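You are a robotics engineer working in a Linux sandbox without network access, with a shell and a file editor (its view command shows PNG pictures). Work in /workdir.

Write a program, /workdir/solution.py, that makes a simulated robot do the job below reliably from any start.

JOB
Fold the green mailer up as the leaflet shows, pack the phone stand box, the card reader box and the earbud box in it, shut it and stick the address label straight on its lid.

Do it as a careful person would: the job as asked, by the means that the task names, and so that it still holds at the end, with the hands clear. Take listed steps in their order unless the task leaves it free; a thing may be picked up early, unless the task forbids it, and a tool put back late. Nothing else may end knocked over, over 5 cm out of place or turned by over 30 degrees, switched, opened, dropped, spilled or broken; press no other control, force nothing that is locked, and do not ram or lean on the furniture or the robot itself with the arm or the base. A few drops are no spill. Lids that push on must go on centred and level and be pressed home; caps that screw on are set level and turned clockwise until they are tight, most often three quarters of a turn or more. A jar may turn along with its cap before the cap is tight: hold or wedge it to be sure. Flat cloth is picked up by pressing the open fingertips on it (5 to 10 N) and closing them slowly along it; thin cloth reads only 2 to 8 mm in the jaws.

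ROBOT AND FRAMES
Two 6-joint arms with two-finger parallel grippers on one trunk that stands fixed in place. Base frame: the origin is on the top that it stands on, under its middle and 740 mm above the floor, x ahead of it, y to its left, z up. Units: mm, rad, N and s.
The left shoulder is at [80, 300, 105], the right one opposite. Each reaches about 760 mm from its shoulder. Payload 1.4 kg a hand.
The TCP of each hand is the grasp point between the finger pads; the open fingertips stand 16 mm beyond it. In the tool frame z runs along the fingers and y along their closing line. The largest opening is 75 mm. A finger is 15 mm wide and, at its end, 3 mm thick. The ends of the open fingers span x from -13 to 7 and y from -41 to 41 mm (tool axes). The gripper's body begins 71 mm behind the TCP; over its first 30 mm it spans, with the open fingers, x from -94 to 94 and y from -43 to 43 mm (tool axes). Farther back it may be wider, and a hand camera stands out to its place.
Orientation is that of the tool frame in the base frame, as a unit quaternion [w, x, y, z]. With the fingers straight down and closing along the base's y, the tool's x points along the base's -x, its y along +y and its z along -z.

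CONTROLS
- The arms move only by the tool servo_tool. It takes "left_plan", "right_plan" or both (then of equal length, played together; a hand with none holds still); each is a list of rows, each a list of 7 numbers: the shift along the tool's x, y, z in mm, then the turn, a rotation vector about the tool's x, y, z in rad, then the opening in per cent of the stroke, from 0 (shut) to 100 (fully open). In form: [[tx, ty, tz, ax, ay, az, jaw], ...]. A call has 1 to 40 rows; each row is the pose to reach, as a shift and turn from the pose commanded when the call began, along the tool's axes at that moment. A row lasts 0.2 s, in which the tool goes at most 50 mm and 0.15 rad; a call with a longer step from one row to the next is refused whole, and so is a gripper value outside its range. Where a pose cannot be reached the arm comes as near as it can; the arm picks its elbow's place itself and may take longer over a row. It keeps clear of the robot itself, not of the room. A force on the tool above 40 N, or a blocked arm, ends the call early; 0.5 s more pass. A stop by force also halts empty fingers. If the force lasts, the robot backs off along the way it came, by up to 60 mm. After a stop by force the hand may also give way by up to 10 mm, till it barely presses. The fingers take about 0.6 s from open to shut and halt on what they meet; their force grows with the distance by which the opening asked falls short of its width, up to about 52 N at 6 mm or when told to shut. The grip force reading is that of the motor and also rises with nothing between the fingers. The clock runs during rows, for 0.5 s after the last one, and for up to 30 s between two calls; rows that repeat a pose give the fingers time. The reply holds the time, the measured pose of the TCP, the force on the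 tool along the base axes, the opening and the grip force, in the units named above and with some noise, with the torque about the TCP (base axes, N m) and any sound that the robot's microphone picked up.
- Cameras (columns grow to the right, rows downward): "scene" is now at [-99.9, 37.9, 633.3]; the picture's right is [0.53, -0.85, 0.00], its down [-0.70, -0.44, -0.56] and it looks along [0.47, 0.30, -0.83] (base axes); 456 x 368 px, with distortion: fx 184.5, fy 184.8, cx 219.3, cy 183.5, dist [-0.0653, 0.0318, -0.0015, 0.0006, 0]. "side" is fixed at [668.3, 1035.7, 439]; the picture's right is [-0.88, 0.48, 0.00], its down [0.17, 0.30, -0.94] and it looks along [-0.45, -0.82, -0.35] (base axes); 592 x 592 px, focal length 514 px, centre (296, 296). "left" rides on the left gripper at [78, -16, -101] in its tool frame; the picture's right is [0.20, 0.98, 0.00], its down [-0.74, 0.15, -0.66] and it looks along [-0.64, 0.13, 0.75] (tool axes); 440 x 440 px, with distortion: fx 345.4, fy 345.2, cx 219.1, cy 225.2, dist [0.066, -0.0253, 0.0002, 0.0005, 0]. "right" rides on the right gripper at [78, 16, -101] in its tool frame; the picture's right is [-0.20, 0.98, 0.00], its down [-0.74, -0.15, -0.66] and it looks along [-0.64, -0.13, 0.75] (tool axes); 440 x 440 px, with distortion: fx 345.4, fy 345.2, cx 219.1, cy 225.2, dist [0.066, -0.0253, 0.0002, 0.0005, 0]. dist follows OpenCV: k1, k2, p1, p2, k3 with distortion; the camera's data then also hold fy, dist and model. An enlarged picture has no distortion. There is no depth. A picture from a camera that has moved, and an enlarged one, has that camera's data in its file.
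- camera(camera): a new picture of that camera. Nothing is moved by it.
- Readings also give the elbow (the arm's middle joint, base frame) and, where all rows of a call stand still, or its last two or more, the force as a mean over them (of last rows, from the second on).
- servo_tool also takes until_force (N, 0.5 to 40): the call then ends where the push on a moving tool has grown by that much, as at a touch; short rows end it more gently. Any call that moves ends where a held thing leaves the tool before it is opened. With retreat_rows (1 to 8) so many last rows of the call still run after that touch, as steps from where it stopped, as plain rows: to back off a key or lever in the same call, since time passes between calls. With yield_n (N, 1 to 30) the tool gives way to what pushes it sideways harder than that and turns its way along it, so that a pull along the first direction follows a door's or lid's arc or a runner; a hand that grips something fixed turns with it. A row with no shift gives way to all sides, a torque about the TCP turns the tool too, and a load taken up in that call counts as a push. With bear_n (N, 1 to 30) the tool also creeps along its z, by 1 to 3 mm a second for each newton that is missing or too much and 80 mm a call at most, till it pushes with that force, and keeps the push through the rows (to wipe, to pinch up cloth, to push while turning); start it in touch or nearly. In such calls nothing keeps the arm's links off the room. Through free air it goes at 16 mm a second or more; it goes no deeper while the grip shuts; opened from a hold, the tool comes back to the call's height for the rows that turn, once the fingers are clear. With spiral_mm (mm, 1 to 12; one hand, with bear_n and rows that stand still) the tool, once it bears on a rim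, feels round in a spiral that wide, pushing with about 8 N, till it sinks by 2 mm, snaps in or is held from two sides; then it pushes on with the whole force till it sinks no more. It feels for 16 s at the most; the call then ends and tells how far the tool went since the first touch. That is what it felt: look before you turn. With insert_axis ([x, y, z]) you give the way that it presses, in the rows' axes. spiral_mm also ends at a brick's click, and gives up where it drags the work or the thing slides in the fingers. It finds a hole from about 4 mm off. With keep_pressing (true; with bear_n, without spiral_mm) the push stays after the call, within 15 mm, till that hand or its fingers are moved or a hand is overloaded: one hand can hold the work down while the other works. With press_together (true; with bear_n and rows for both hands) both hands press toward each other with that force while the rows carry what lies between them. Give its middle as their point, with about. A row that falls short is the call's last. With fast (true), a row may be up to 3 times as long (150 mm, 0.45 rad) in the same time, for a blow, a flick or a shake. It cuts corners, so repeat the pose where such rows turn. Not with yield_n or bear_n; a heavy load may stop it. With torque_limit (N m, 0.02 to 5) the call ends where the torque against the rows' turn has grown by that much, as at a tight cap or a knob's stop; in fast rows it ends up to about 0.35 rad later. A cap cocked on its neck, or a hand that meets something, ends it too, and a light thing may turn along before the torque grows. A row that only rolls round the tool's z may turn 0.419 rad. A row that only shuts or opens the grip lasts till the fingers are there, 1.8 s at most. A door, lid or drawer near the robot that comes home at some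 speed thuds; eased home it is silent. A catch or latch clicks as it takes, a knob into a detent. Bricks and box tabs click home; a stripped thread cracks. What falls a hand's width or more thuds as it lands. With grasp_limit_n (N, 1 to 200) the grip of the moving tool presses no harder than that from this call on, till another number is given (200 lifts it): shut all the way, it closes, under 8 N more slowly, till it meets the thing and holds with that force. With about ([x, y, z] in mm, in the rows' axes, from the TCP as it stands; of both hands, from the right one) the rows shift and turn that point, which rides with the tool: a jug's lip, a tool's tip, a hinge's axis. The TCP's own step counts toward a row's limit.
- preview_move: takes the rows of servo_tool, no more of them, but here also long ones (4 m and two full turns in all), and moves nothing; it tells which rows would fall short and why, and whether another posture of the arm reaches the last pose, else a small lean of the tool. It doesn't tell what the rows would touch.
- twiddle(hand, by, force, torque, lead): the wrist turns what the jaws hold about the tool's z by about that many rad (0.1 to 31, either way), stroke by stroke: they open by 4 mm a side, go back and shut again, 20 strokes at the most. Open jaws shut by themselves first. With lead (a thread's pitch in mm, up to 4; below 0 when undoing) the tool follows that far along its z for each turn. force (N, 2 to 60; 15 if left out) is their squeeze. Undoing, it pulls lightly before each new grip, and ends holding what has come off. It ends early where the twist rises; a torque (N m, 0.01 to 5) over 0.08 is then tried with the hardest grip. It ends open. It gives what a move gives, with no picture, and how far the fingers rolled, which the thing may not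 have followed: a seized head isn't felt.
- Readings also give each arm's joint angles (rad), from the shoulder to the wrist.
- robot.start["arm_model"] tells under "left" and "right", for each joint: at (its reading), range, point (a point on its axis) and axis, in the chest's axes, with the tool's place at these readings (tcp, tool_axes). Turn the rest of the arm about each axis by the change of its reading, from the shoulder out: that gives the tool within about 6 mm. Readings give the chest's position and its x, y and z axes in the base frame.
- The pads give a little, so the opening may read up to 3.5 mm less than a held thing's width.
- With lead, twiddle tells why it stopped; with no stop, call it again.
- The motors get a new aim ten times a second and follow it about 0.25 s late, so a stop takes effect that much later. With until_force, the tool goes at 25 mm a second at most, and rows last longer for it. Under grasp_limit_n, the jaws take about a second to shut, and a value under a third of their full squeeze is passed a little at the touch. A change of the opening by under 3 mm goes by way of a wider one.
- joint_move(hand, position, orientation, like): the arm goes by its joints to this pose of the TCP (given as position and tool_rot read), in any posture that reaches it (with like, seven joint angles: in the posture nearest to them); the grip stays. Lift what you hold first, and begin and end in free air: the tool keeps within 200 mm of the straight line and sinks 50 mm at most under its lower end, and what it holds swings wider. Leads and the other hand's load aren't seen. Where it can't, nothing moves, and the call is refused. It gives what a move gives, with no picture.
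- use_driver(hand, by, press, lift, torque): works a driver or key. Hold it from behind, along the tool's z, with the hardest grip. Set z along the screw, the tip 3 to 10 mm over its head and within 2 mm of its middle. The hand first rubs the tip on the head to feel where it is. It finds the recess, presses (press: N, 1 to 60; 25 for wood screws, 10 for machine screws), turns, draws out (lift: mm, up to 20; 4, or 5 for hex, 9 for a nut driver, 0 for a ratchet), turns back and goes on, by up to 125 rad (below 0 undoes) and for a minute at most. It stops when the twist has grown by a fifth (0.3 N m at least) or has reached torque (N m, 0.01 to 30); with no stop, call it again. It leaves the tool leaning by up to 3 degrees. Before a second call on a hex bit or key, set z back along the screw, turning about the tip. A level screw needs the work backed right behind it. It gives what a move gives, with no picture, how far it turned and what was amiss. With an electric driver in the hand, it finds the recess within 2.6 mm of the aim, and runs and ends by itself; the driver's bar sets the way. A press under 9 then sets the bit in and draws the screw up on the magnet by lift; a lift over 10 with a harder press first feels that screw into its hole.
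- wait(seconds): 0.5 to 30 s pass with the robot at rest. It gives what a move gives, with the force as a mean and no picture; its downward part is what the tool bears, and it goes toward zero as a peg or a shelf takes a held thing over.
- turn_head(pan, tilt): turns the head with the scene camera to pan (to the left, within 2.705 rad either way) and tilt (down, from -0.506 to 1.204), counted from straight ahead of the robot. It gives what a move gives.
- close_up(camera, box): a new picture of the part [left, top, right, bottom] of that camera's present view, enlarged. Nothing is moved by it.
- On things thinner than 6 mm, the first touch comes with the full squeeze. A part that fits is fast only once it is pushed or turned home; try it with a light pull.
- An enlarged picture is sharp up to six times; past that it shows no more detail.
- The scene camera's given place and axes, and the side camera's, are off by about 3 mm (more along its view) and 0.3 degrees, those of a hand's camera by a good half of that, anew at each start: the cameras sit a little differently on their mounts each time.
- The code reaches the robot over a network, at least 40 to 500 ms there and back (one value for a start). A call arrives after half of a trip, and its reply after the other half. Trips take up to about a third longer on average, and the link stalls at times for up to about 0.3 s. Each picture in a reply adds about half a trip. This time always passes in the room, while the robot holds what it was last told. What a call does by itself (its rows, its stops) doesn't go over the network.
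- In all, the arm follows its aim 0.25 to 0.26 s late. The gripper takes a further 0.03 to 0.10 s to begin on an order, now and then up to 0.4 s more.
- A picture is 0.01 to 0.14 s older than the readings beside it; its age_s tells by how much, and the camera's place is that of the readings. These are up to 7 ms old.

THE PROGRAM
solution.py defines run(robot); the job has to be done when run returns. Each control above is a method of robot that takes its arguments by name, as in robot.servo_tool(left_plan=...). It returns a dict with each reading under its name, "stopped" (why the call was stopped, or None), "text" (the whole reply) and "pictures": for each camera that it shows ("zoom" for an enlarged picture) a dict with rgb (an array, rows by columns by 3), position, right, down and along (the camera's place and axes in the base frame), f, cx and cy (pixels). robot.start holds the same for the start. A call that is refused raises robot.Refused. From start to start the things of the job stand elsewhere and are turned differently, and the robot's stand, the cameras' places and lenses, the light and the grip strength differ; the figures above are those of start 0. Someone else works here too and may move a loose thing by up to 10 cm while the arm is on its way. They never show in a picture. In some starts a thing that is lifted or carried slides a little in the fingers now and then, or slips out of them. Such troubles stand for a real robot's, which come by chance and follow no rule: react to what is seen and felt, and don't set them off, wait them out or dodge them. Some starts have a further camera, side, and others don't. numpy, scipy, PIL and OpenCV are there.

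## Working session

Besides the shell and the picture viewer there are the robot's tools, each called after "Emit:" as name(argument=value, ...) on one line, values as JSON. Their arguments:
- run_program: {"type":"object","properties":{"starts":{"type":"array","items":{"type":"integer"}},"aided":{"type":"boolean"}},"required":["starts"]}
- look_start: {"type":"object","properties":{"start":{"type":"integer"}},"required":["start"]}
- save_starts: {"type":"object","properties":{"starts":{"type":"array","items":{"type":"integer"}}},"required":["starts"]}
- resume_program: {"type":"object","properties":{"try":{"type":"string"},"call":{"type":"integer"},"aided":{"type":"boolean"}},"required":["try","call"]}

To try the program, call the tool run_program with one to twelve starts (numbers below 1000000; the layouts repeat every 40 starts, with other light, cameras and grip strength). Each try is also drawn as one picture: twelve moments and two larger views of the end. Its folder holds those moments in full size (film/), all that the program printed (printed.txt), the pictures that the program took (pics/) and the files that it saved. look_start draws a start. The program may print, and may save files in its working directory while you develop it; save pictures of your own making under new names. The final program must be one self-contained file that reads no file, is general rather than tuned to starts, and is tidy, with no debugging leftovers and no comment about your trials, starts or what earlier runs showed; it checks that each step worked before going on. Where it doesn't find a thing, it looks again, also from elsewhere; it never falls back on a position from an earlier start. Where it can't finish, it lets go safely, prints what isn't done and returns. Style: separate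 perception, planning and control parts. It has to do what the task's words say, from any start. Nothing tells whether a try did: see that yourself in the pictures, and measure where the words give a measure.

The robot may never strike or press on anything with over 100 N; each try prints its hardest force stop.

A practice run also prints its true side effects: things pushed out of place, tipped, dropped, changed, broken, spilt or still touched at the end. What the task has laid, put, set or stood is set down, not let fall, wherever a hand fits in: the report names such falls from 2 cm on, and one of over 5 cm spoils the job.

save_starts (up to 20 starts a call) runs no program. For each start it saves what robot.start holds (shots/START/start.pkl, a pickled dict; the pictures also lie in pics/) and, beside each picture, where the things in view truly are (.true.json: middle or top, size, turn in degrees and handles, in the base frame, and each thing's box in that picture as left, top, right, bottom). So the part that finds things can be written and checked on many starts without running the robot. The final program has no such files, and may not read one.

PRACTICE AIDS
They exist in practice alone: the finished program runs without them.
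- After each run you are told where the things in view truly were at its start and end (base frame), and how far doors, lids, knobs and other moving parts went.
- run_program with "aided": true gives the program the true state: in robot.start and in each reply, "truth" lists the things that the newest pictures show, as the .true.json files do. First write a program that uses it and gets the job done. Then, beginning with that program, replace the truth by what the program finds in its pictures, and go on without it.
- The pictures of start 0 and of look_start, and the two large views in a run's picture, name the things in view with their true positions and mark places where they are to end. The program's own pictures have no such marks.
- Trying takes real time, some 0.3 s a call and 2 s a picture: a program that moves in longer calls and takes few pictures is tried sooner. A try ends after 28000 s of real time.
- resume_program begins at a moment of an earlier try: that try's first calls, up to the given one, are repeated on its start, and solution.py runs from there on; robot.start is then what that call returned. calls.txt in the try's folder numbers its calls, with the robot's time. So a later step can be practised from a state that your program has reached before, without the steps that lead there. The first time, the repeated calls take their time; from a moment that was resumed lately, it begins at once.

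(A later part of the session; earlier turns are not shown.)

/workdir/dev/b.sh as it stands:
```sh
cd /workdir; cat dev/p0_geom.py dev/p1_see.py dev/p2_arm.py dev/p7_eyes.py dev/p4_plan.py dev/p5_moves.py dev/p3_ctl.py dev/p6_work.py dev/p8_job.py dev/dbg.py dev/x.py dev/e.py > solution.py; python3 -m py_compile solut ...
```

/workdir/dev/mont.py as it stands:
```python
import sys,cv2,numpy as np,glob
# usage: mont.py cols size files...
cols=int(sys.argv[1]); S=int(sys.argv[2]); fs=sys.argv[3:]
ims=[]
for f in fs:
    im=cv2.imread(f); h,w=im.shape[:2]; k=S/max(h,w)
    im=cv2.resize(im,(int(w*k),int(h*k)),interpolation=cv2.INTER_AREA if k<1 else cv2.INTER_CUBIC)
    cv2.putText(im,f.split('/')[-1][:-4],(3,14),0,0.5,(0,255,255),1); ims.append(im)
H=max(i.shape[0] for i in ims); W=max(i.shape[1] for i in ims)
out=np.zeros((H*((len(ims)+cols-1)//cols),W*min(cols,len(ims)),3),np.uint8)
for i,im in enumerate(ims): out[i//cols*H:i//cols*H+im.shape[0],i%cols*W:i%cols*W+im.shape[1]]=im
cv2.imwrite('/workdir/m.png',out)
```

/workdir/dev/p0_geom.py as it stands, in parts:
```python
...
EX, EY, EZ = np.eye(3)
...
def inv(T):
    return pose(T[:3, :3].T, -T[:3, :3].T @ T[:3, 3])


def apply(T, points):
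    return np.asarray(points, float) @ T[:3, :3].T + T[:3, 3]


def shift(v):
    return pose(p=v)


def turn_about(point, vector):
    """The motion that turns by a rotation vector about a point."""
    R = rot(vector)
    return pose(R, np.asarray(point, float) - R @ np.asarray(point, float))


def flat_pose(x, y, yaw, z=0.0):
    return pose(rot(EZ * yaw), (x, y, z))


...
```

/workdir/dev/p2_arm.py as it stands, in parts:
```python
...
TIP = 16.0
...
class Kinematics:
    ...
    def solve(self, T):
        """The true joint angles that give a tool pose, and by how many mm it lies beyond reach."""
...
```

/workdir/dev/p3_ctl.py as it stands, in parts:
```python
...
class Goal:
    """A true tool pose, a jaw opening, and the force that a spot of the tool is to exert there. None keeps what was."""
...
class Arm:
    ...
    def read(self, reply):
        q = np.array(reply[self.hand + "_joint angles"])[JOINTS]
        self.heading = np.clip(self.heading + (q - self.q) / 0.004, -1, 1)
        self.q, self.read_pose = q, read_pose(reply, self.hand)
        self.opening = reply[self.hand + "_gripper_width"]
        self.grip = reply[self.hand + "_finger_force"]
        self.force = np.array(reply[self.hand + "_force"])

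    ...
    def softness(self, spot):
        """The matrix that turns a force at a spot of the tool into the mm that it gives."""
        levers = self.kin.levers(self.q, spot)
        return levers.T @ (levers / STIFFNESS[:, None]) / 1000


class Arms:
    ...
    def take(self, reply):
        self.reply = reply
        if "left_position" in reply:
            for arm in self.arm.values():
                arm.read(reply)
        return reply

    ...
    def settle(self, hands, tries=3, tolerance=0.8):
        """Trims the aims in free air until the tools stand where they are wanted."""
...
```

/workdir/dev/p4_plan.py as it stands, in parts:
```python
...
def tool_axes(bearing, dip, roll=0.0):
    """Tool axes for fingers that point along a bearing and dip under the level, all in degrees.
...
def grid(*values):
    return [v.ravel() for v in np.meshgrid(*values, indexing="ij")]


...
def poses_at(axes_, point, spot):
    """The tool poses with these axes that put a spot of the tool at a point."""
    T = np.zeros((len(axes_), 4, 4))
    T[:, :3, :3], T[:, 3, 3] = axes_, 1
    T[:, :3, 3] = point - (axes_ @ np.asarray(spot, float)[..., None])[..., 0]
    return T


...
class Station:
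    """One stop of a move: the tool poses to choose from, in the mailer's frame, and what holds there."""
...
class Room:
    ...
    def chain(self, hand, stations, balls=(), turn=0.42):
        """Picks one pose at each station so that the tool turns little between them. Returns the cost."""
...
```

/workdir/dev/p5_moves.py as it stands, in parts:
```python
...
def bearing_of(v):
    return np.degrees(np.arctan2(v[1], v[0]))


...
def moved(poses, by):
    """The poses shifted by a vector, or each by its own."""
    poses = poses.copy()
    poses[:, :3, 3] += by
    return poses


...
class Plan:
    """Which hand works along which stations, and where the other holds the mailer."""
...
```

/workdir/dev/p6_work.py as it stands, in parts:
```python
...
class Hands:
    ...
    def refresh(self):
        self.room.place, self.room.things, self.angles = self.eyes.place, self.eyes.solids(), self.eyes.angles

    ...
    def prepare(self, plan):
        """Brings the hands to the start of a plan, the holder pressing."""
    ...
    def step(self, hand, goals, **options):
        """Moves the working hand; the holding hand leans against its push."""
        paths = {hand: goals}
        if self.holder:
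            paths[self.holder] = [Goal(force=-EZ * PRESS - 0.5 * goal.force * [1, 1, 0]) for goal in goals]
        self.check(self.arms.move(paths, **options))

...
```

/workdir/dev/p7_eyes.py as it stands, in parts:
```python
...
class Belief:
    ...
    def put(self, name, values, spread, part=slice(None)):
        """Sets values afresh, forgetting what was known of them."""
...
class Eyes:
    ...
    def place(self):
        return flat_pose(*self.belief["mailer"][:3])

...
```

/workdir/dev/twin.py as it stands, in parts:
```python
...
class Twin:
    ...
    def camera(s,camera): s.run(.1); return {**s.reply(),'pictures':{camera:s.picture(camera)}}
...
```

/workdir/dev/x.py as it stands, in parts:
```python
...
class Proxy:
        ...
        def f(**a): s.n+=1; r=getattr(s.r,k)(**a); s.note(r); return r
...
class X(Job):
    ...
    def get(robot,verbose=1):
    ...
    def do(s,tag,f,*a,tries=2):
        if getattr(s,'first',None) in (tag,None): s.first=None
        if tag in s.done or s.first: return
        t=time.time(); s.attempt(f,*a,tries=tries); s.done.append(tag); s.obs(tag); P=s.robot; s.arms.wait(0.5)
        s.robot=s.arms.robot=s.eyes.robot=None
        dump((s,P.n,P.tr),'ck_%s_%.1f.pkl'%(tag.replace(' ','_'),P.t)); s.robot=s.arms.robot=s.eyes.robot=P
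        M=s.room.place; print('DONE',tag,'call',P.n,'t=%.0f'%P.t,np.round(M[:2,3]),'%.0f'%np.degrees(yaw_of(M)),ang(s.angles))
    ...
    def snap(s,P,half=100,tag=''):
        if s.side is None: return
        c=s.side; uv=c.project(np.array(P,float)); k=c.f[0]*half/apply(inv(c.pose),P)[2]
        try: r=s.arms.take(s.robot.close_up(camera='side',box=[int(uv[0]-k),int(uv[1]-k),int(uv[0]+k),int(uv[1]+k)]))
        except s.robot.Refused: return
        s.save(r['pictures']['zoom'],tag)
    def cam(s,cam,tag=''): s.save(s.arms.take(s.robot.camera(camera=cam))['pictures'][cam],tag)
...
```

```bash
cd /workdir/runs/054_start18; cut -c1-200 log.txt; python3 ../../dev/mont.py 4 400 s*.png
```

```text
t0 69.5
resumed /workdir/runs/048_start18/ck_survey_69.7.pkl
--- dip 24 -70 -36 35
open tip [-36.5  35.4  -0.3] w22.4 F [0. 1. 0.] label [0. 0. 1.] 51.0 0 [74.0, 78.0] feeder [ -1. -37. -37.] 51.0 0
raise1 tip [-37.6  36.1  10.5] w22.4 F [-1.  0. -2.] label [0. 0. 5.] 51.0 0 [74.0, 87.0] feeder [ -1. -37. -37.] 51.0 0
raise2 tip [-37.3  35.9  13. ] w22.4 F [ 0.  0. -4.] label [0. 0. 6.] 51.0 0 [74.0, 89.0] feeder [ -1. -37. -37.] 51.0 0
shut tip [-37.5  37.4   2.3] w6.9 F [5. 3. 1.] label [-1.  0.  5.] 51.0 1 [75.0, 85.0] feeder [ -1. -37. -37.] 51.0 1
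lift1 tip [-36.9  38.9   7. ] w8.0 F [ -1.   0. -12.] label [0. 0. 6.] 51.0 0 [74.0, 88.0] feeder [ -1. -37. -37.] 51.0 0
lift2 tip [-35.9  37.   16.7] w8.1 F [ 1. -1. -9.] label [ 1. -2. 10.] 51.0 0 [74.0, 95.0] feeder [ -1. -37. -37.] 51.0 0
Traceback (most recent call last):
  File "solution.py", line 2701, in main
    c.step(h,[Goal(shift((z-10+10*s)*EZ)@T)],step=4,hold=2); free,m=tell('lift%d'%s)
    ~~~~~~^^^^^^^^^^^^^^^^^^^^^^^^^^^^^^^^^^^^^^^^^^^^^^^^^
  File "solution.py", line 2092, in step
    self.check(self.arms.move(paths, **options))
    ~~~~~~~~~~^^^^^^^^^^^^^^^^^^^^^^^^^^^^^^^^^^
  File "solution.py", line 2007, in check
    raise Trouble(why)
<run_path>.Trouble: stopped in row 5 (left hand): the held thing left the tool; the commanded pose is now the measured one
```

```bash
cd /workdir/runs/054_start18; ls film; python3 ../../dev/mont.py 3 600 s*.png $(ls film/* | tail -1)
```

```text
00_68s.png
01_68s.png
02_78s.png
03_78s.png
04_83s.png
05_83s.png
06_88s.png
07_88s.png
08_94s.png
09_94s.png
10_94s.png
11_94s.png
```

View /workdir/m.png

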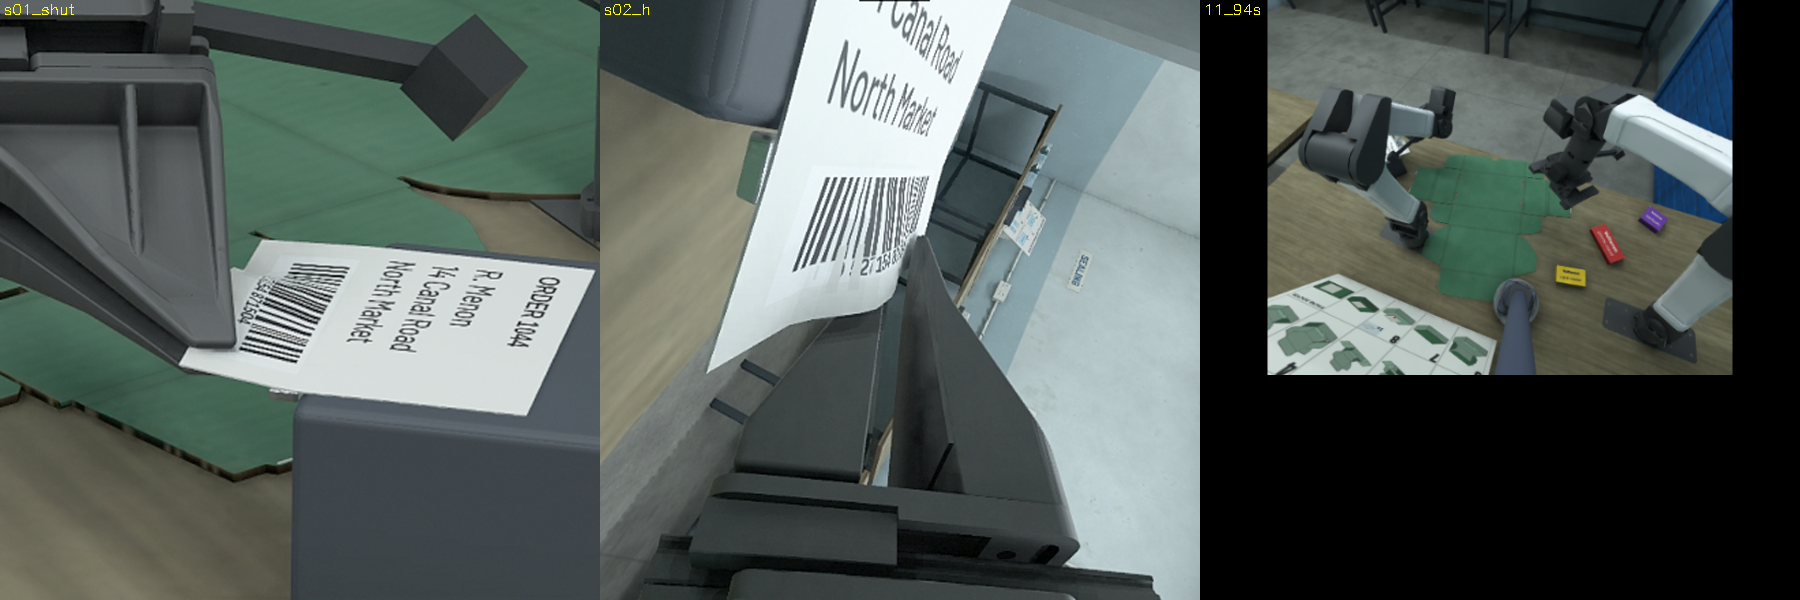

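```bash
cd /workdir; cat > dev/e.py <<'E'
def main(robot):
    c=X.get(robot,1)
    c.do('survey',c.survey)
    room=c.room; R=c.robot; h='left'; a=c.arms[h]
    def where():
        t=R.tr.get('address label'); c.eyes.belief.put('label',[*t['centre'][:2],np.radians(t['yaw']-180)],[1,1,.01]); c.refresh()
        return flat_pose(*c.eyes.belief['label'])@shift(75*EZ)
    def tell(tag,pic=False):
        if pic: c.snap(apply(L,(0,20,0)),80,tag)
        else: c.arms.take(R.camera(camera='side'))
        t=R.tr['address label']; f=R.tr['label feeder']; B=inv(L); l,fc=apply(B,t['centre']),apply(B,f['centre'])
        print(tag,'tip',np.round(apply(B,a.tip),1),'w%.1f'%a.opening,'F',np.round(B[:3,:3]@a.force),'label',np.round(l),t['yaw'],t['tilt'],t['foot_top_z'],'feeder',np.round(fc),f['yaw'],f.get('tilt'))
        return t['foot_top_z'][0]>78 and fc[2]<-36,np.linalg.norm(fc-[0,-37,-37])
    for al in (45,25):
        L=where(); src=inv(room.place)@L
        b,flip,x=grid(np.arange(-80,81,10),(90,-90),(-34,-17,0))
        tk=src@turn_about((0,23,0),EX*np.radians(al))@poses_at(tool_axes(b-90,0*b,flip),np.c_[x,0*x+35,0*x],(1,0,TIP))
        low=moved(tk,-(12*np.sin(np.radians(al))-1)*EZ)
        st=[Station(moved(low,25*src[:3,1]+5*EZ),32.,{},bias=(b/60)**2+(x/40)**2),Station(low,32.,{},grip=('label',),keep=True),Station(moved(tk,60*EZ),0.,{},grip=('label',),keep=True)]
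        if not np.isfinite(room.chain(h,st)): print('no',al); continue
        T=shift(-60*EZ)@room.place@st[2].pose; G=inv(L)@T; print('--- al',al,np.round(apply(G,(1,0,TIP))),'b%.0f d%.0f'%(bearing_of(G[:3,2])+90,np.degrees(np.arcsin(-G[2,2]))))
        c.prepare(Plan(0,h,st)); c.arms.settle([h]); c.step(h,[Goal(room.place@st[1].pose)],step=10); c.arms.settle([h]); tell('open',1)
        c.step(h,[Goal(T,16),Goal(T,0)],step=3,hold=3,grasp_limit_n=200); tell('shut',1); c.cam(h,'h')
        for s in range(1,9):
            c.step(h,[Goal(shift(5*s*EZ)@T)],step=4,hold=2); free,m=tell('lift%d'%s,s==4)
            if m>4: break
        if m<4: break
        c.step(h,[Goal(T)],step=4,hold=2); c.step(h,[Goal(room.place@st[1].pose,32)],hold=2); tell('open'); c.step(h,[Goal(room.place@st[0].pose)],step=6); tell('off',1)
    if m<4:
        c.step(h,[Goal(shift(60*EZ)@a.aim)],step=6,hold=1); tell('lift',1); c.cam(h,'h')
        T=a.aim; U=turn_about(a.tip,-L[:3,0]*np.radians(al))@T; c.step(h,[Goal(U)],turn=.08,hold=2); tell('level'); c.snap(a.tip,110,'level'); c.cam(h,'h')
E
sh dev/b.sh
```

```text
(no output)
```

Emit:
resume_program(try="048_start18", call=38, aided=true)

```text
start 18: the program ran to its end; ended at 119 s after 49 calls; force stops 0; side effects: none; picture: runs/055_start18/film.png
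truly, at the start (base frame, mm): green mailer middle [271.0, 169.0, 2.0], turned 103.0 degrees; phone stand box middle [226.0, -181.0, 9.0], turned -142.0 degrees; green mailer inside top [267.0, 168.0, 3.0], turned 103.0 degrees; card reader box middle [108.0, -107.0, 9.0], turned -79.0 degrees; earbud box middle [344.0, -295.0, 10.0], turned -116.0 degrees; address label middle [263.0, 490.0, 75.0], turned 51.0 degrees; green mailer right front ear middle [332.0, 314.0, 2.0], turned to -0.0 degrees (shut 90.0, open 0.0); green mailer front wall middle [362.0, 190.0, 2.0], turned to 0.0 degrees (shut 90.0, open 0.0); green mailer right outer wall middle [240.0, 301.0, 2.0], turned to 0.0 degrees (shut 90.0, open 0.0); green mailer right wall top middle [232.0, 336.0, 2.0], turned to 0.0 degrees (shut 90.0, open 0.0); green mailer right inner wall middle [224.0, 371.0, 2.0], turned to 0.0 degrees (shut 90.0, open 0.0); green mailer left front ear middle [391.0, 66.0, 2.0], turned to -0.0 degrees (shut 90.0, open 0.0); green mailer right back ear middle [152.0, 272.0, 2.0], turned to 0.0 degrees (shut 90.0, open 0.0); label feeder middle [235.0, 514.0, 38.0], turned 51.0 degrees; green mailer back wall middle [179.0, 147.0, 2.0], turned to -0.0 degrees (shut 90.0, open 0.0); green mailer left inner wall middle [319.0, -33.0, 2.0], turned to 0.0 degrees (shut 90.0, open 0.0)
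truly, at the end (base frame, mm): green mailer middle [271.0, 169.0, 2.0], turned 103.0 degrees; phone stand box middle [226.0, -181.0, 9.0], turned -142.0 degrees; green mailer inside top [267.0, 168.0, 3.0], turned 103.0 degrees; card reader box middle [108.0, -107.0, 9.0], turned -79.0 degrees; earbud box middle [344.0, -295.0, 10.0], turned -116.0 degrees; address label middle [269.0, 483.0, 75.0], turned 51.0 degrees; label feeder middle [240.0, 506.0, 38.0], turned 51.0 degrees; green mailer left inner wall middle [319.0, -33.0, 2.0], turned to 0.0 degrees (shut 90.0, open 0.0); green mailer left wall top middle [310.0, 2.0, 2.0], turned to 0.0 degrees (shut 90.0, open 0.0); green mailer left outer wall middle [302.0, 37.0, 2.0], turned to 0.0 degrees (shut 90.0, open 0.0); green mailer left back ear middle [210.0, 24.0, 2.0], turned to 0.0 degrees (shut 90.0, open 0.0); green mailer right inner wall middle [224.0, 371.0, 2.0], turned to 0.0 degrees (shut 90.0, open 0.0); green mailer right front ear middle [332.0, 314.0, 2.0], turned to -0.0 degrees (shut 90.0, open 0.0); green mailer right wall top middle [232.0, 336.0, 2.0], turned to 0.0 degrees (shut 90.0, open 0.0); green mailer right outer wall middle [240.0, 301.0, 2.0], turned to 0.0 degrees (shut 90.0, open 0.0); green mailer left lid wing middle [115.0, 13.0, 2.0], turned to 0.0 degrees (shut 90.0, open 0.0)
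truly, parts that move: green mailer right front ear turns from 90 (shut) to 0 (open) degrees: -0 at the start, -0 to -0 on the way, -0 at the end; green mailer front wall turns from 90 (shut) to 0 (open) degrees: 0 at the start, 0 to 0 on the way, 0 at the end; green mailer right outer wall turns from 90 (shut) to 0 (open) degrees: 0 at the start, 0 to 0 on the way, 0 at the end; green mailer right wall top turns from 90 (shut) to 0 (open) degrees: 0 at the start, 0 to 0 on the way, 0 at the end; green mailer right inner wall turns from 90 (shut) to 0 (open) degrees: 0 at the start, 0 to 0 on the way, 0 at the end; green mailer left front ear turns from 90 (shut) to 0 (open) degrees: -0 at the start, -0 to -0 on the way, -0 at the end; green mailer right back ear turns from 90 (shut) to 0 (open) degrees: 0 at the start, 0 to 0 on the way, 0 at the end; green mailer back wall turns from 90 (shut) to 0 (open) degrees: -0 at the start, -0 to -0 on the way, -0 at the end
```

```bash
cd /workdir/runs/055_start18; cut -c1-200 log.txt; python3 ../../dev/mont.py 4 400 s*.png
```

```text
t0 69.5
resumed /workdir/runs/048_start18/ck_survey_69.7.pkl
--- al 45 [ 0. 31.  8.] b-39 d38
open tip [-1.2 31.3  1.3] w32.1 F [ 2. -2. -2.] label [0. 0. 0.] 51.0 0 [74.0, 76.0] feeder [ -1. -37. -37.] 51.0 0
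shut tip [-1.  28.4 15.6] w0.1 F [2. 5. 6.] label [ 0.  0. 10.] 51.0 0 [74.0, 97.0] feeder [ -1. -37. -37.] 51.0 0
lift1 tip [-1.  28.1 16.8] w0.1 F [ 2.  1. -2.] label [ 0.  0. 11.] 51.0 0 [74.0, 97.0] feeder [ -1. -37. -37.] 51.0 0
lift2 tip [-0.1 29.3 18. ] w0.1 F [ 1. -5. -7.] label [ 0.  0. 11.] 51.0 0 [74.0, 97.0] feeder [ -1. -37. -37.] 51.0 0
lift3 tip [ 0.2 29.8 18.9] w0.2 F [ -2.  -8. -15.] label [ 0.  0. 11.] 51.0 0 [74.0, 98.0] feeder [ -1. -37. -37.] 51.0 0
lift4 tip [ 0.9 33.6 19.8] w0.2 F [ -3.  -7. -16.] label [ 0.  4. 11.] 51.0 0 [74.0, 98.0] feeder [  1. -33. -37.] 51.0 0
open tip [-1.3 30.8  2.3] w32.3 F [1. 0. 2.] label [0. 4. 0.] 51.0 0 [74.0, 76.0] feeder [  1. -33. -37.] 51.0 0
off tip [-0.1 56.3  6.2] w32.3 F [ 2. -4. -1.] label [0. 4. 0.] 51.0 0 [74.0, 76.0] feeder [  1. -33. -37.] 51.0 0
--- al 25 [-17.  34.   5.] b-43 d19
open tip [-18.7  33.9   2.2] w32.3 F [-0.  4. -0.] label [ 0. -0.  0.] 51.0 0 [74.0, 76.0] feeder [  0. -37. -37.] 51.0 0
shut tip [-18.2  31.3  10.4] w0.3 F [3. 1. 0.] label [ 1. -1.  6.] 51.0 0 [74.0, 88.0] feeder [  0. -37. -37.] 51.0 0
lift1 tip [-17.7  32.2  11. ] w0.3 F [ 1. -1. -5.] label [ 1. -1.  7.] 51.0 0 [74.0, 89.0] feeder [ -0. -36. -37.] 51.0 0
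lift2 tip [-17.2  33.   11.2] w0.3 F [-0. -4. -7.] label [ 1. -1.  7.] 51.0 0 [74.0, 89.0] feeder [ -0. -36. -37.] 51.0 0
lift3 tip [-17.1  33.   12.4] w0.3 F [ -3.  -7. -11.] label [ 1. -1.  7.] 51.0 0 [74.0, 90.0] feeder [ -0. -36. -37.] 51.0 0
lift4 tip [-15.8  35.   13.2] w0.3 F [  0.  -5. -13.] label [2. 2. 7.] 51.0 0 [74.0, 91.0] feeder [  1. -34. -37.] 51.0 0
lift5 tip [-14.7  36.5  13.8] w0.3 F [ -3.  -3. -15.] label [2. 3. 8.] 51.0 0 [74.0, 91.0] feeder [  2. -32. -37.] 51.0 0
open tip [-19.   34.1   2.7] w32.4 F [ 0. -1.  3.] label [1. 5. 0.] 51.0 0 [74.0, 76.0] feeder [  2. -32. -37.] 51.0 0
off tip [-18.5  59.5   5.7] w32.4 F [ 1. -7.  0.] label [1. 5. 0.] 51.0 0 [74.0, 76.0] feeder [  2. -32. -37.] 51.0 0
```

View /workdir/m.png

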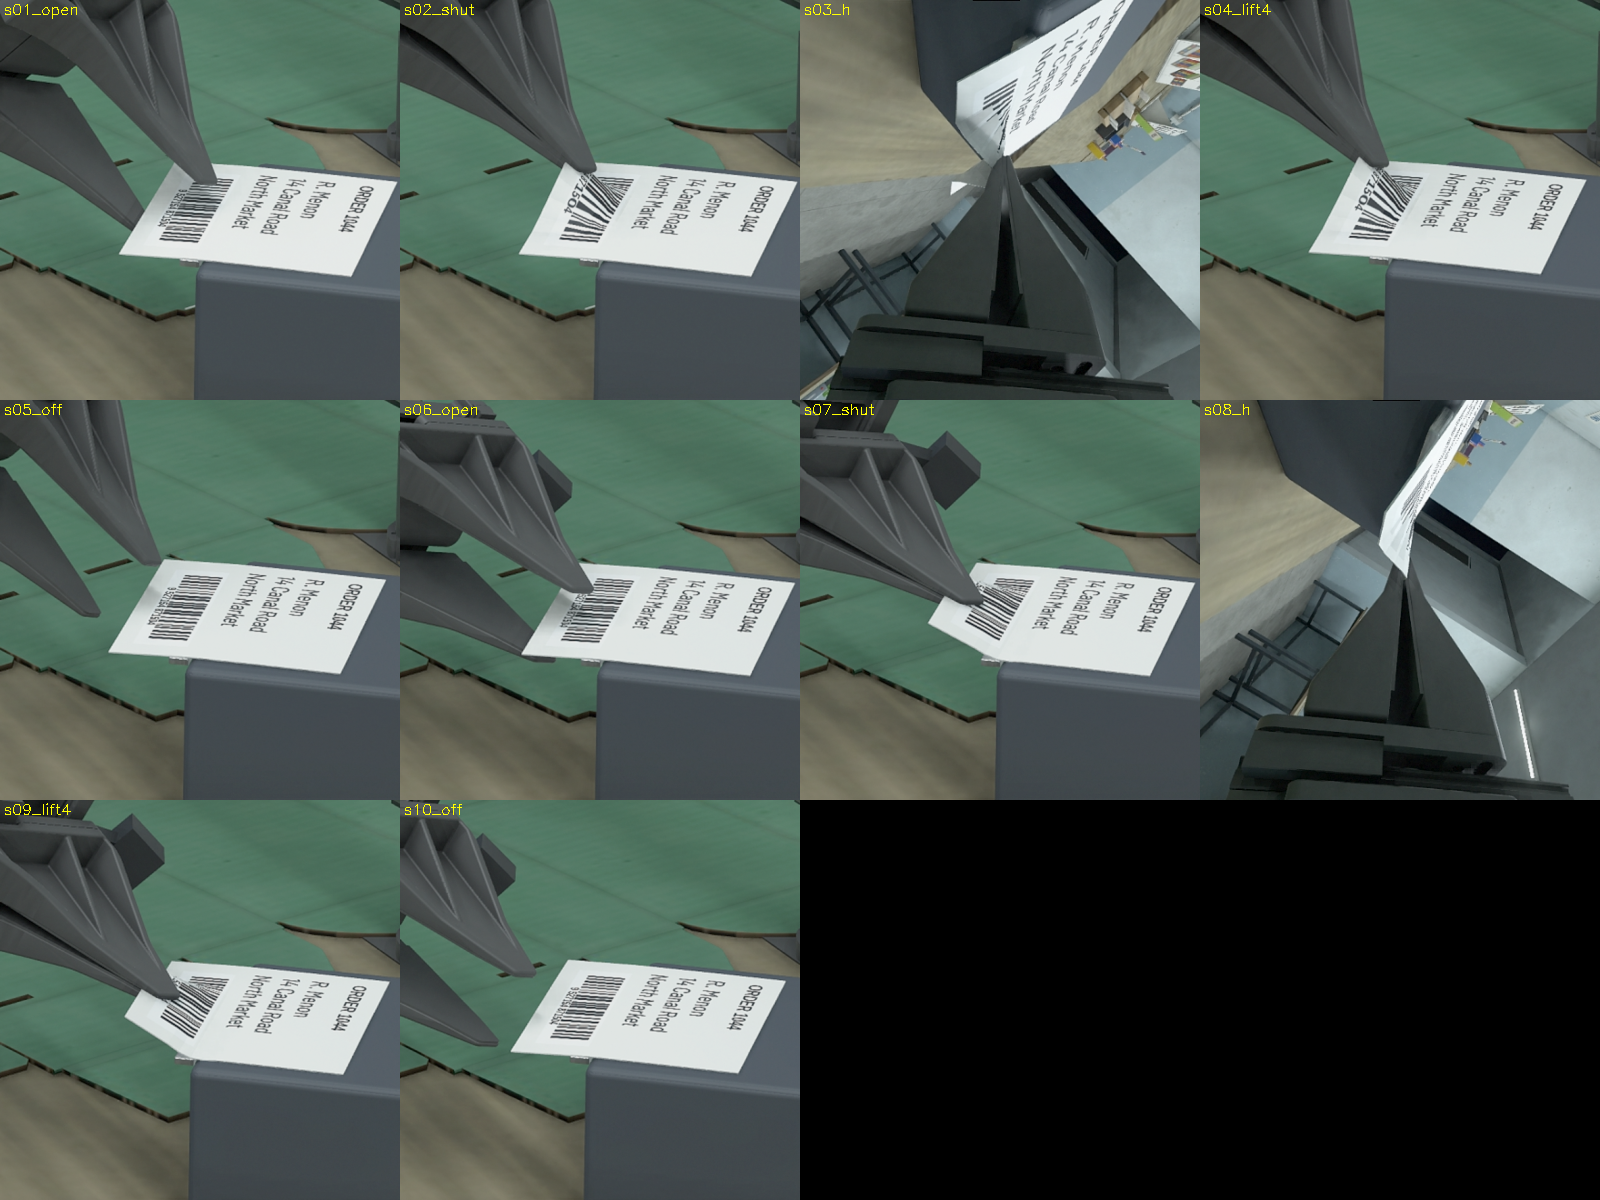

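```bash
cd /workdir; python3 - <<'E'
s=open('dev/e.py').read()
s=s.replace("turn_about((0,23,0)","turn_about((0,15.3,0)").replace("-(12*np.sin(np.radians(al))-1)*EZ","-(19.7*np.sin(np.radians(al))-1)*EZ+4*np.sin(np.radians(al))*src[:3,1]").replace("for al in (45,25):","for al in (30,15):")
s=s.replace("np.linalg.norm(fc-[0,-37,-37])","(f.get('tilt') or 0)*.6").replace("for s in range(1,9):","for s in range(1,11):")
s=s.replace("'F',np.round(B[:3,:3]@a.force)","'F',np.round(B[:3,:3]@a.force),'Fk',np.round(B[:3,:3]@np.linalg.solve(a.softness((0,0,TIP)),apply(a.aim,(0,0,TIP))-a.tip),1)")
open('dev/e.py','w').write(s)
E
sh dev/b.sh
```

```text
(no output)
```

Emit:
resume_program(try="048_start18", call=38, aided=true)

```text
start 18: the program ran to its end; ended at 137 s after 66 calls; force stops 0; side effects: none; picture: runs/056_start18/film.png
truly, at the start (base frame, mm): green mailer middle [271.0, 169.0, 2.0], turned 103.0 degrees; phone stand box middle [226.0, -181.0, 9.0], turned -142.0 degrees; green mailer inside top [267.0, 168.0, 3.0], turned 103.0 degrees; card reader box middle [108.0, -107.0, 9.0], turned -79.0 degrees; earbud box middle [344.0, -295.0, 10.0], turned -116.0 degrees; address label middle [263.0, 490.0, 75.0], turned 51.0 degrees; green mailer right front ear middle [332.0, 314.0, 2.0], turned to -0.0 degrees (shut 90.0, open 0.0); green mailer front wall middle [362.0, 190.0, 2.0], turned to 0.0 degrees (shut 90.0, open 0.0); green mailer right outer wall middle [240.0, 301.0, 2.0], turned to 0.0 degrees (shut 90.0, open 0.0); green mailer right wall top middle [232.0, 336.0, 2.0], turned to 0.0 degrees (shut 90.0, open 0.0); green mailer right inner wall middle [224.0, 371.0, 2.0], turned to 0.0 degrees (shut 90.0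, open 0.0); green mailer left front ear middle [391.0, 66.0, 2.0], turned to -0.0 degrees (shut 90.0, open 0.0); green mailer right back ear middle [152.0, 272.0, 2.0], turned to 0.0 degrees (shut 90.0, open 0.0); label feeder middle [235.0, 514.0, 38.0], turned 51.0 degrees; green mailer back wall middle [179.0, 147.0, 2.0], turned to -0.0 degrees (shut 90.0, open 0.0); green mailer left inner wall middle [319.0, -33.0, 2.0], turned to 0.0 degrees (shut 90.0, open 0.0)
truly, at the end (base frame, mm): green mailer middle [271.0, 169.0, 2.0], turned 103.0 degrees; phone stand box middle [226.0, -181.0, 9.0], turned -142.0 degrees; green mailer inside top [267.0, 168.0, 3.0], turned 103.0 degrees; card reader box middle [108.0, -107.0, 9.0], turned -79.0 degrees; earbud box middle [344.0, -295.0, 10.0], turned -116.0 degrees; address label middle [279.0, 481.0, 75.0], turned 55.0 degrees; label feeder middle [249.0, 502.0, 38.0], turned 55.0 degrees; green mailer left inner wall middle [319.0, -33.0, 2.0], turned to 0.0 degrees (shut 90.0, open 0.0); green mailer left wall top middle [310.0, 2.0, 2.0], turned to 0.0 degrees (shut 90.0, open 0.0); green mailer left outer wall middle [302.0, 37.0, 2.0], turned to 0.0 degrees (shut 90.0, open 0.0); green mailer left back ear middle [210.0, 24.0, 2.0], turned to 0.0 degrees (shut 90.0, open 0.0); green mailer right inner wall middle [224.0, 371.0, 2.0], turned to 0.0 degrees (shut 90.0, open 0.0); green mailer right front ear middle [332.0, 314.0, 2.0], turned to -0.0 degrees (shut 90.0, open 0.0); green mailer right wall top middle [232.0, 336.0, 2.0], turned to 0.0 degrees (shut 90.0, open 0.0); green mailer left lid wing middle [115.0, 13.0, 2.0], turned to 0.0 degrees (shut 90.0, open 0.0); green mailer left front ear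 middle [391.0, 66.0, 2.0], turned to -0.0 degrees (shut 90.0, open 0.0)
truly, parts that move: green mailer right front ear turns from 90 (shut) to 0 (open) degrees: -0 at the start, -0 to -0 on the way, -0 at the end; green mailer front wall turns from 90 (shut) to 0 (open) degrees: 0 at the start, 0 to 0 on the way, 0 at the end; green mailer right outer wall turns from 90 (shut) to 0 (open) degrees: 0 at the start, 0 to 0 on the way, 0 at the end; green mailer right wall top turns from 90 (shut) to 0 (open) degrees: 0 at the start, 0 to 0 on the way, 0 at the end; green mailer right inner wall turns from 90 (shut) to 0 (open) degrees: 0 at the start, 0 to 0 on the way, 0 at the end; green mailer left front ear turns from 90 (shut) to 0 (open) degrees: -0 at the start, -0 to -0 on the way, -0 at the end; green mailer right back ear turns from 90 (shut) to 0 (open) degrees: 0 at the start, 0 to 0 on the way, 0 at the end; green mailer back wall turns from 90 (shut) to 0 (open) degrees: -0 at the start, -0 to -0 on the way, -0 at the end
```

```bash
cd /workdir/runs/056_start18; cut -c1-200 log.txt; python3 ../../dev/mont.py 4 400 s*.png
```

```text
t0 69.5
resumed /workdir/runs/048_start18/ck_survey_69.7.pkl
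--- al 30 [-0. 32. 10.] b-44 d23
open tip [-1.2 35.3  1.8] w32.1 F [-1.  7. -1.] Fk [ 0.1 -0.6 -0.5] label [0. 0. 0.] 51.0 0 [74.0, 76.0] feeder [ -1. -37. -37.] 51.0 0
shut tip [-0.7 32.2 13.4] w0.0 F [1. 5. 2.] Fk [-2.4 -1.9 -3.6] label [0. 0. 8.] 51.0 0 [74.0, 91.0] feeder [ -1. -37. -37.] 51.0 0
lift1 tip [-0.7 32.5 14.3] w0.0 F [ 2. -1. -7.] Fk [1.2 1.6 1.5] label [0. 0. 8.] 51.0 0 [74.0, 91.0] feeder [ -1. -37. -37.] 51.0 0
lift2 tip [-0.7 33.3 14.8] w0.0 F [ -1.  -5. -10.] Fk [4.7 4.7 6.9] label [-1.  1.  8.] 51.0 0 [74.0, 92.0] feeder [ -1. -37. -37.] 51.0 0
lift3 tip [-1.1 35.6 16.2] w0.0 F [ -3.  -6. -12.] Fk [ 6.5  5.  10.5] label [-0.  2.  8.] 52.0 0 [74.0, 93.0] feeder [ -0. -35. -37.] 52.0 0
lift4 tip [ 0.3 36.4 16.7] w0.0 F [ -3.  -4. -16.] Fk [ 7.6  7.2 15.4] label [0. 4. 9.] 52.0 0 [74.0, 93.0] feeder [  1. -33. -37.] 52.0 0
lift5 tip [ 0.6 39.4 17.8] w0.0 F [ -2.  -4. -15.] Fk [ 8.   6.5 18.7] label [1. 7. 9.] 52.0 0 [74.0, 94.0] feeder [  2. -29. -37.] 52.0 0
lift6 tip [ 1.  41.2 18.5] w0.0 F [ -3.  -4. -18.] Fk [ 9.8  8.1 23.8] label [ 2.  9. 10.] 52.0 0 [74.0, 95.0] feeder [  3. -27. -37.] 52.0 0
lift7 tip [ 1.8 42.5 22.3] w0.0 F [ -2.  -3. -18.] Fk [ 8.5  6.9 23.9] label [ 3. 10. 13.] 53.0 2 [77.0, 99.0] feeder [  4. -25. -36.] 53.0 2
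lift8 tip [ 2.3 42.5 27.5] w0.0 F [ -2.  -3. -16.] Fk [ 7.4  6.3 23.3] label [ 3. 10. 16.] 53.0 4 [79.0, 104.0] feeder [  5. -23. -33.] 53.0 4
lift9 tip [ 2.8 42.6 31.4] w0.0 F [ -3.  -4. -18.] Fk [ 7.6  7.  24.7] label [ 4. 11. 19.] 53.0 6 [80.0, 107.0] feeder [  6. -21. -31.] 53.0 6
lift10 tip [ 2.8 42.7 35.7] w0.0 F [ -1.  -3. -18.] Fk [ 8.1  7.8 26. ] label [ 5. 12. 22.] 54.0 9 [82.0, 111.0] feeder [  7. -19. -29.] 54.0 9
open tip [-1.9 35.3  3.1] w31.9 F [-1.  1.  2.] Fk [ 0.3 -1.  -1.6] label [-2. 11.  0.] 54.0 0 [74.0, 76.0] feeder [  0. -26. -37.] 54.0 0
off tip [-1.7 59.3  6.3] w31.9 F [-0. -6. -1.] Fk [2.3 2.1 1.4] label [-2. 11.  0.] 54.0 0 [74.0, 76.0] feeder [  0. -26. -37.] 54.0 0
--- al 15 [-34.  34.   5.] b-71 d5
open tip [-35.3  37.    2.3] w31.9 F [-2.  2. -4.] Fk [ 2.5  0.3 -1.5] label [0. 0. 0.] 54.0 0 [74.0, 76.0] feeder [  1. -37. -37.] 54.0 0
shut tip [-34.   34.6   6.8] w0.2 F [1. 3. 6.] Fk [-0.7  0.  -2.1] label [ 1. -1.  4.] 54.0 0 [74.0, 84.0] feeder [  1. -37. -37.] 54.0 0
lift1 tip [-34.3  34.6   8.5] w0.2 F [-1.  4. -7.] Fk [1.1 1.  2.7] label [ 1. -1.  4.] 54.0 0 [74.0, 84.0] feeder [  1. -37. -37.] 54.0 0
lift2 tip [-33.9  35.5   9.1] w0.3 F [ -3.   3. -12.] Fk [-0.8  0.1  8.6] label [ 1. -0.  5.] 54.0 0 [74.0, 85.0] feeder [  1. -37. -37.] 54.0 0
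lift3 tip [-33.7  35.7  10. ] w0.3 F [  1.   0. -14.] Fk [-0.7  0.5 14. ] label [ 1. -0.  5.] 54.0 0 [74.0, 85.0] feeder [  1. -37. -37.] 54.0 0
lift4 tip [-33.5  35.   12.5] w0.3 F [ -0.  -1. -17.] Fk [ 0.6  1.7 17. ] label [ 1. -2.  7.] 54.0 1 [76.0, 88.0] feeder [  1. -37. -36.] 54.0 1
lift5 tip [-33.6  33.7  15.9] w0.3 F [ -1.  -4. -20.] Fk [ 3.7  3.8 19.1] label [ 1. -3.  9.] 54.0 3 [77.0, 91.0] feeder [  1. -37. -35.] 54.0 3
lift6 tip [-33.6  33.6  21.2] w0.3 F [ -1.  -5. -20.] Fk [ 3.5  3.8 18.6] label [ 2. -4. 13.] 54.0 6 [80.0, 96.0] feeder [  1. -36. -32.] 54.0 6
lift7 tip [-32.9  33.5  24.9] w0.3 F [ -1.  -5. -20.] Fk [ 1.   3.2 20. ] label [ 2. -3. 16.] 54.0 8 [81.0, 100.0] feeder [  2. -35. -30.] 54.0 8
open tip [-34.2  36.5  -0.1] w32.0 F [ 2. -1.  4.] Fk [-0.7 -0.3  1.9] label [-0.  7.  0.] 55.0 0 [74.0, 76.0] feeder [  0. -29. -37.] 55.0 0
off tip [-33.2  60.    5.5] w32.0 F [-1. -2. -2.] Fk [-2.6  0.1  1.3] label [-0.  7.  0.] 55.0 0 [74.0, 76.0] feeder [  0. -29. -37.] 55.0 0
```

```bash
cd /workdir; python3 - <<'E'
s=open('dev/e.py').read()
s=s.replace("for al in (30,15):","for al,h,xs in ((35,'left',(34,)),(45,'left',(34,)),(0,'right',(-10,0,10)),(5,'right',(-10,0,10)),(0,'right',(34,))):\n        a=c.arms[h]").replace("(-34,-17,0))","xs)").replace("for s in range(1,11):","for s in range(2,7):").replace("print('--- al',al,","print('--- al',al,h,")
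s=s.replace("if not np.isfinite(room.chain(h,st)): print('no',al); continue","if not np.isfinite(room.chain(h,st)) or (al==45 and 'T' in locals()): print('no',al); continue").replace("if m>4: break","if m>1: break").replace("if m<4: break","if m<1 and R.tr['address label']['tilt']>3: break")
s=s[:s.index("        T=a.aim; U=")]
open('dev/e.py','w').write(s)
E
sh dev/b.sh
```

```text
(no output)
```

Emit:
resume_program(try="048_start18", call=38, aided=true)

```text
start 18: the program ran to its end; ended at 98 s after 25 calls; force stops 0; side effects: order label is still touched; picture: runs/057_start18/film.png
truly, at the start (base frame, mm): green mailer middle [271.0, 169.0, 2.0], turned 103.0 degrees; phone stand box middle [226.0, -181.0, 9.0], turned -142.0 degrees; green mailer inside top [267.0, 168.0, 3.0], turned 103.0 degrees; card reader box middle [108.0, -107.0, 9.0], turned -79.0 degrees; earbud box middle [344.0, -295.0, 10.0], turned -116.0 degrees; address label middle [263.0, 490.0, 75.0], turned 51.0 degrees; green mailer right front ear middle [332.0, 314.0, 2.0], turned to -0.0 degrees (shut 90.0, open 0.0); green mailer front wall middle [362.0, 190.0, 2.0], turned to 0.0 degrees (shut 90.0, open 0.0); green mailer right outer wall middle [240.0, 301.0, 2.0], turned to 0.0 degrees (shut 90.0, open 0.0); green mailer right wall top middle [232.0, 336.0, 2.0], turned to 0.0 degrees (shut 90.0, open 0.0); green mailer right inner wall middle [224.0, 371.0, 2.0], turned to 0.0 degrees (shut 90.0, open 0.0); green mailer left front ear middle [391.0, 66.0, 2.0], turned to -0.0 degrees (shut 90.0, open 0.0); green mailer right back ear middle [152.0, 272.0, 2.0], turned to 0.0 degrees (shut 90.0, open 0.0); label feeder middle [235.0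, 514.0, 38.0], turned 51.0 degrees; green mailer back wall middle [179.0, 147.0, 2.0], turned to -0.0 degrees (shut 90.0, open 0.0); green mailer left inner wall middle [319.0, -33.0, 2.0], turned to 0.0 degrees (shut 90.0, open 0.0)
truly, at the end (base frame, mm): green mailer middle [271.0, 169.0, 2.0], turned 103.0 degrees; phone stand box middle [226.0, -181.0, 9.0], turned -142.0 degrees; green mailer inside top [267.0, 168.0, 3.0], turned 103.0 degrees; card reader box middle [108.0, -107.0, 9.0], turned -79.0 degrees; earbud box middle [344.0, -295.0, 10.0], turned -116.0 degrees; address label middle [266.0, 485.0, 146.0], turned 45.0 degrees; green mailer left inner wall middle [319.0, -33.0, 2.0], turned to 0.0 degrees (shut 90.0, open 0.0); green mailer left wall top middle [310.0, 2.0, 2.0], turned to 0.0 degrees (shut 90.0, open 0.0); green mailer left outer wall middle [302.0, 37.0, 2.0], turned to 0.0 degrees (shut 90.0, open 0.0); green mailer left back ear middle [210.0, 24.0, 2.0], turned to 0.0 degrees (shut 90.0, open 0.0); label feeder middle [234.0, 514.0, 38.0], turned 51.0 degrees; green mailer right inner wall middle [224.0, 371.0, 2.0], turned to 0.0 degrees (shut 90.0, open 0.0); green mailer left lid wing middle [115.0, 13.0, 2.0], turned to 0.0 degrees (shut 90.0, open 0.0); green mailer left front ear middle [391.0, 66.0, 2.0], turned to -0.0 degrees (shut 90.0, open 0.0); green mailer right wall top middle [232.0, 336.0, 2.0], turned to 0.0 degrees (shut 90.0, open 0.0); green mailer right outer wall middle [240.0, 301.0, 2.0], turned to 0.0 degrees (shut 90.0, open 0.0)
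truly, parts that move: green mailer right front ear turns from 90 (shut) to 0 (open) degrees: -0 at the start, -0 to -0 on the way, -0 at the end; green mailer front wall turns from 90 (shut) to 0 (open) degrees: 0 at the start, 0 to 0 on the way, 0 at the end; green mailer right outer wall turns from 90 (shut) to 0 (open) degrees: 0 at the start, 0 to 0 on the way, 0 at the end; green mailer right wall top turns from 90 (shut) to 0 (open) degrees: 0 at the start, 0 to 0 on the way, 0 at the end; green mailer right inner wall turns from 90 (shut) to 0 (open) degrees: 0 at the start, 0 to 0 on the way, 0 at the end; green mailer left front ear turns from 90 (shut) to 0 (open) degrees: -0 at the start, -0 to -0 on the way, -0 at the end; green mailer right back ear turns from 90 (shut) to 0 (open) degrees: 0 at the start, 0 to 0 on the way, 0 at the end; green mailer back wall turns from 90 (shut) to 0 (open) degrees: -0 at the start, -0 to -0 on the way, -0 at the end
```

```bash
cd /workdir/runs/057_start18; cut -c1-200 log.txt; python3 ../../dev/mont.py 4 400 s*.png
```

```text
t0 69.5
resumed /workdir/runs/048_start18/ck_survey_69.7.pkl
--- al 35 left [34. 31. 11.] b-46 d26
open tip [33.  34.6  1.3] w32.1 F [-2.  4. -1.] Fk [ 0.2 -0.2  0. ] label [0. 0. 0.] 51.0 0 [74.0, 76.0] feeder [ -1. -37. -37.] 51.0 0
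shut tip [33.4 32.1 16. ] w0.2 F [5. 5. 2.] Fk [-6.2 -6.6 -8.3] label [-2. -1.  9.] 51.0 0 [74.0, 93.0] feeder [ -0. -38. -37.] 51.0 0
lift2 tip [33.3 32.7 18. ] w0.2 F [ -2.  -2. -10.] Fk [3.5 3.5 5.7] label [-2. -1.  9.] 51.0 0 [74.0, 95.0] feeder [ -0. -38. -37.] 51.0 0
lift3 tip [32.5 33.1 25.7] w0.2 F [-2.  1. -3.] Fk [ 1.2 -0.   1.1] label [-2. -0. 14.] 51.0 15 [74.0, 103.0] feeder [ -0. -38. -37.] 51.0 0
lift4 tip [34.4 30.  33.6] w0.2 F [-1.  0. -2.] Fk [-2.1 -0.1 -2.2] label [-0. -4. 18.] 50.0 18 [75.0, 110.0] feeder [ -0. -38. -37.] 51.0 0
lift5 tip [33.8 30.  38.4] w0.2 F [-1. -0. -3.] Fk [-0.6  1.  -1. ] label [-2. -3. 20.] 50.0 22 [75.0, 115.0] feeder [ -0. -38. -37.] 51.0 0
lift6 tip [33.9 29.8 43.7] w0.2 F [ 0.  2. -3.] Fk [-1.   0.8 -1.5] label [-1. -2. 23.] 50.0 27 [75.0, 120.0] feeder [ -0. -38. -37.] 51.0 0
lift tip [ 34.   30.1 102.3] w0.2 F [ 0. -0. -2.] Fk [0.3 2.3 0.8] label [ 1.  6. 71.] 45.0 48 [109.0, 183.0] feeder [ -0. -38. -37.] 51.0 0
```

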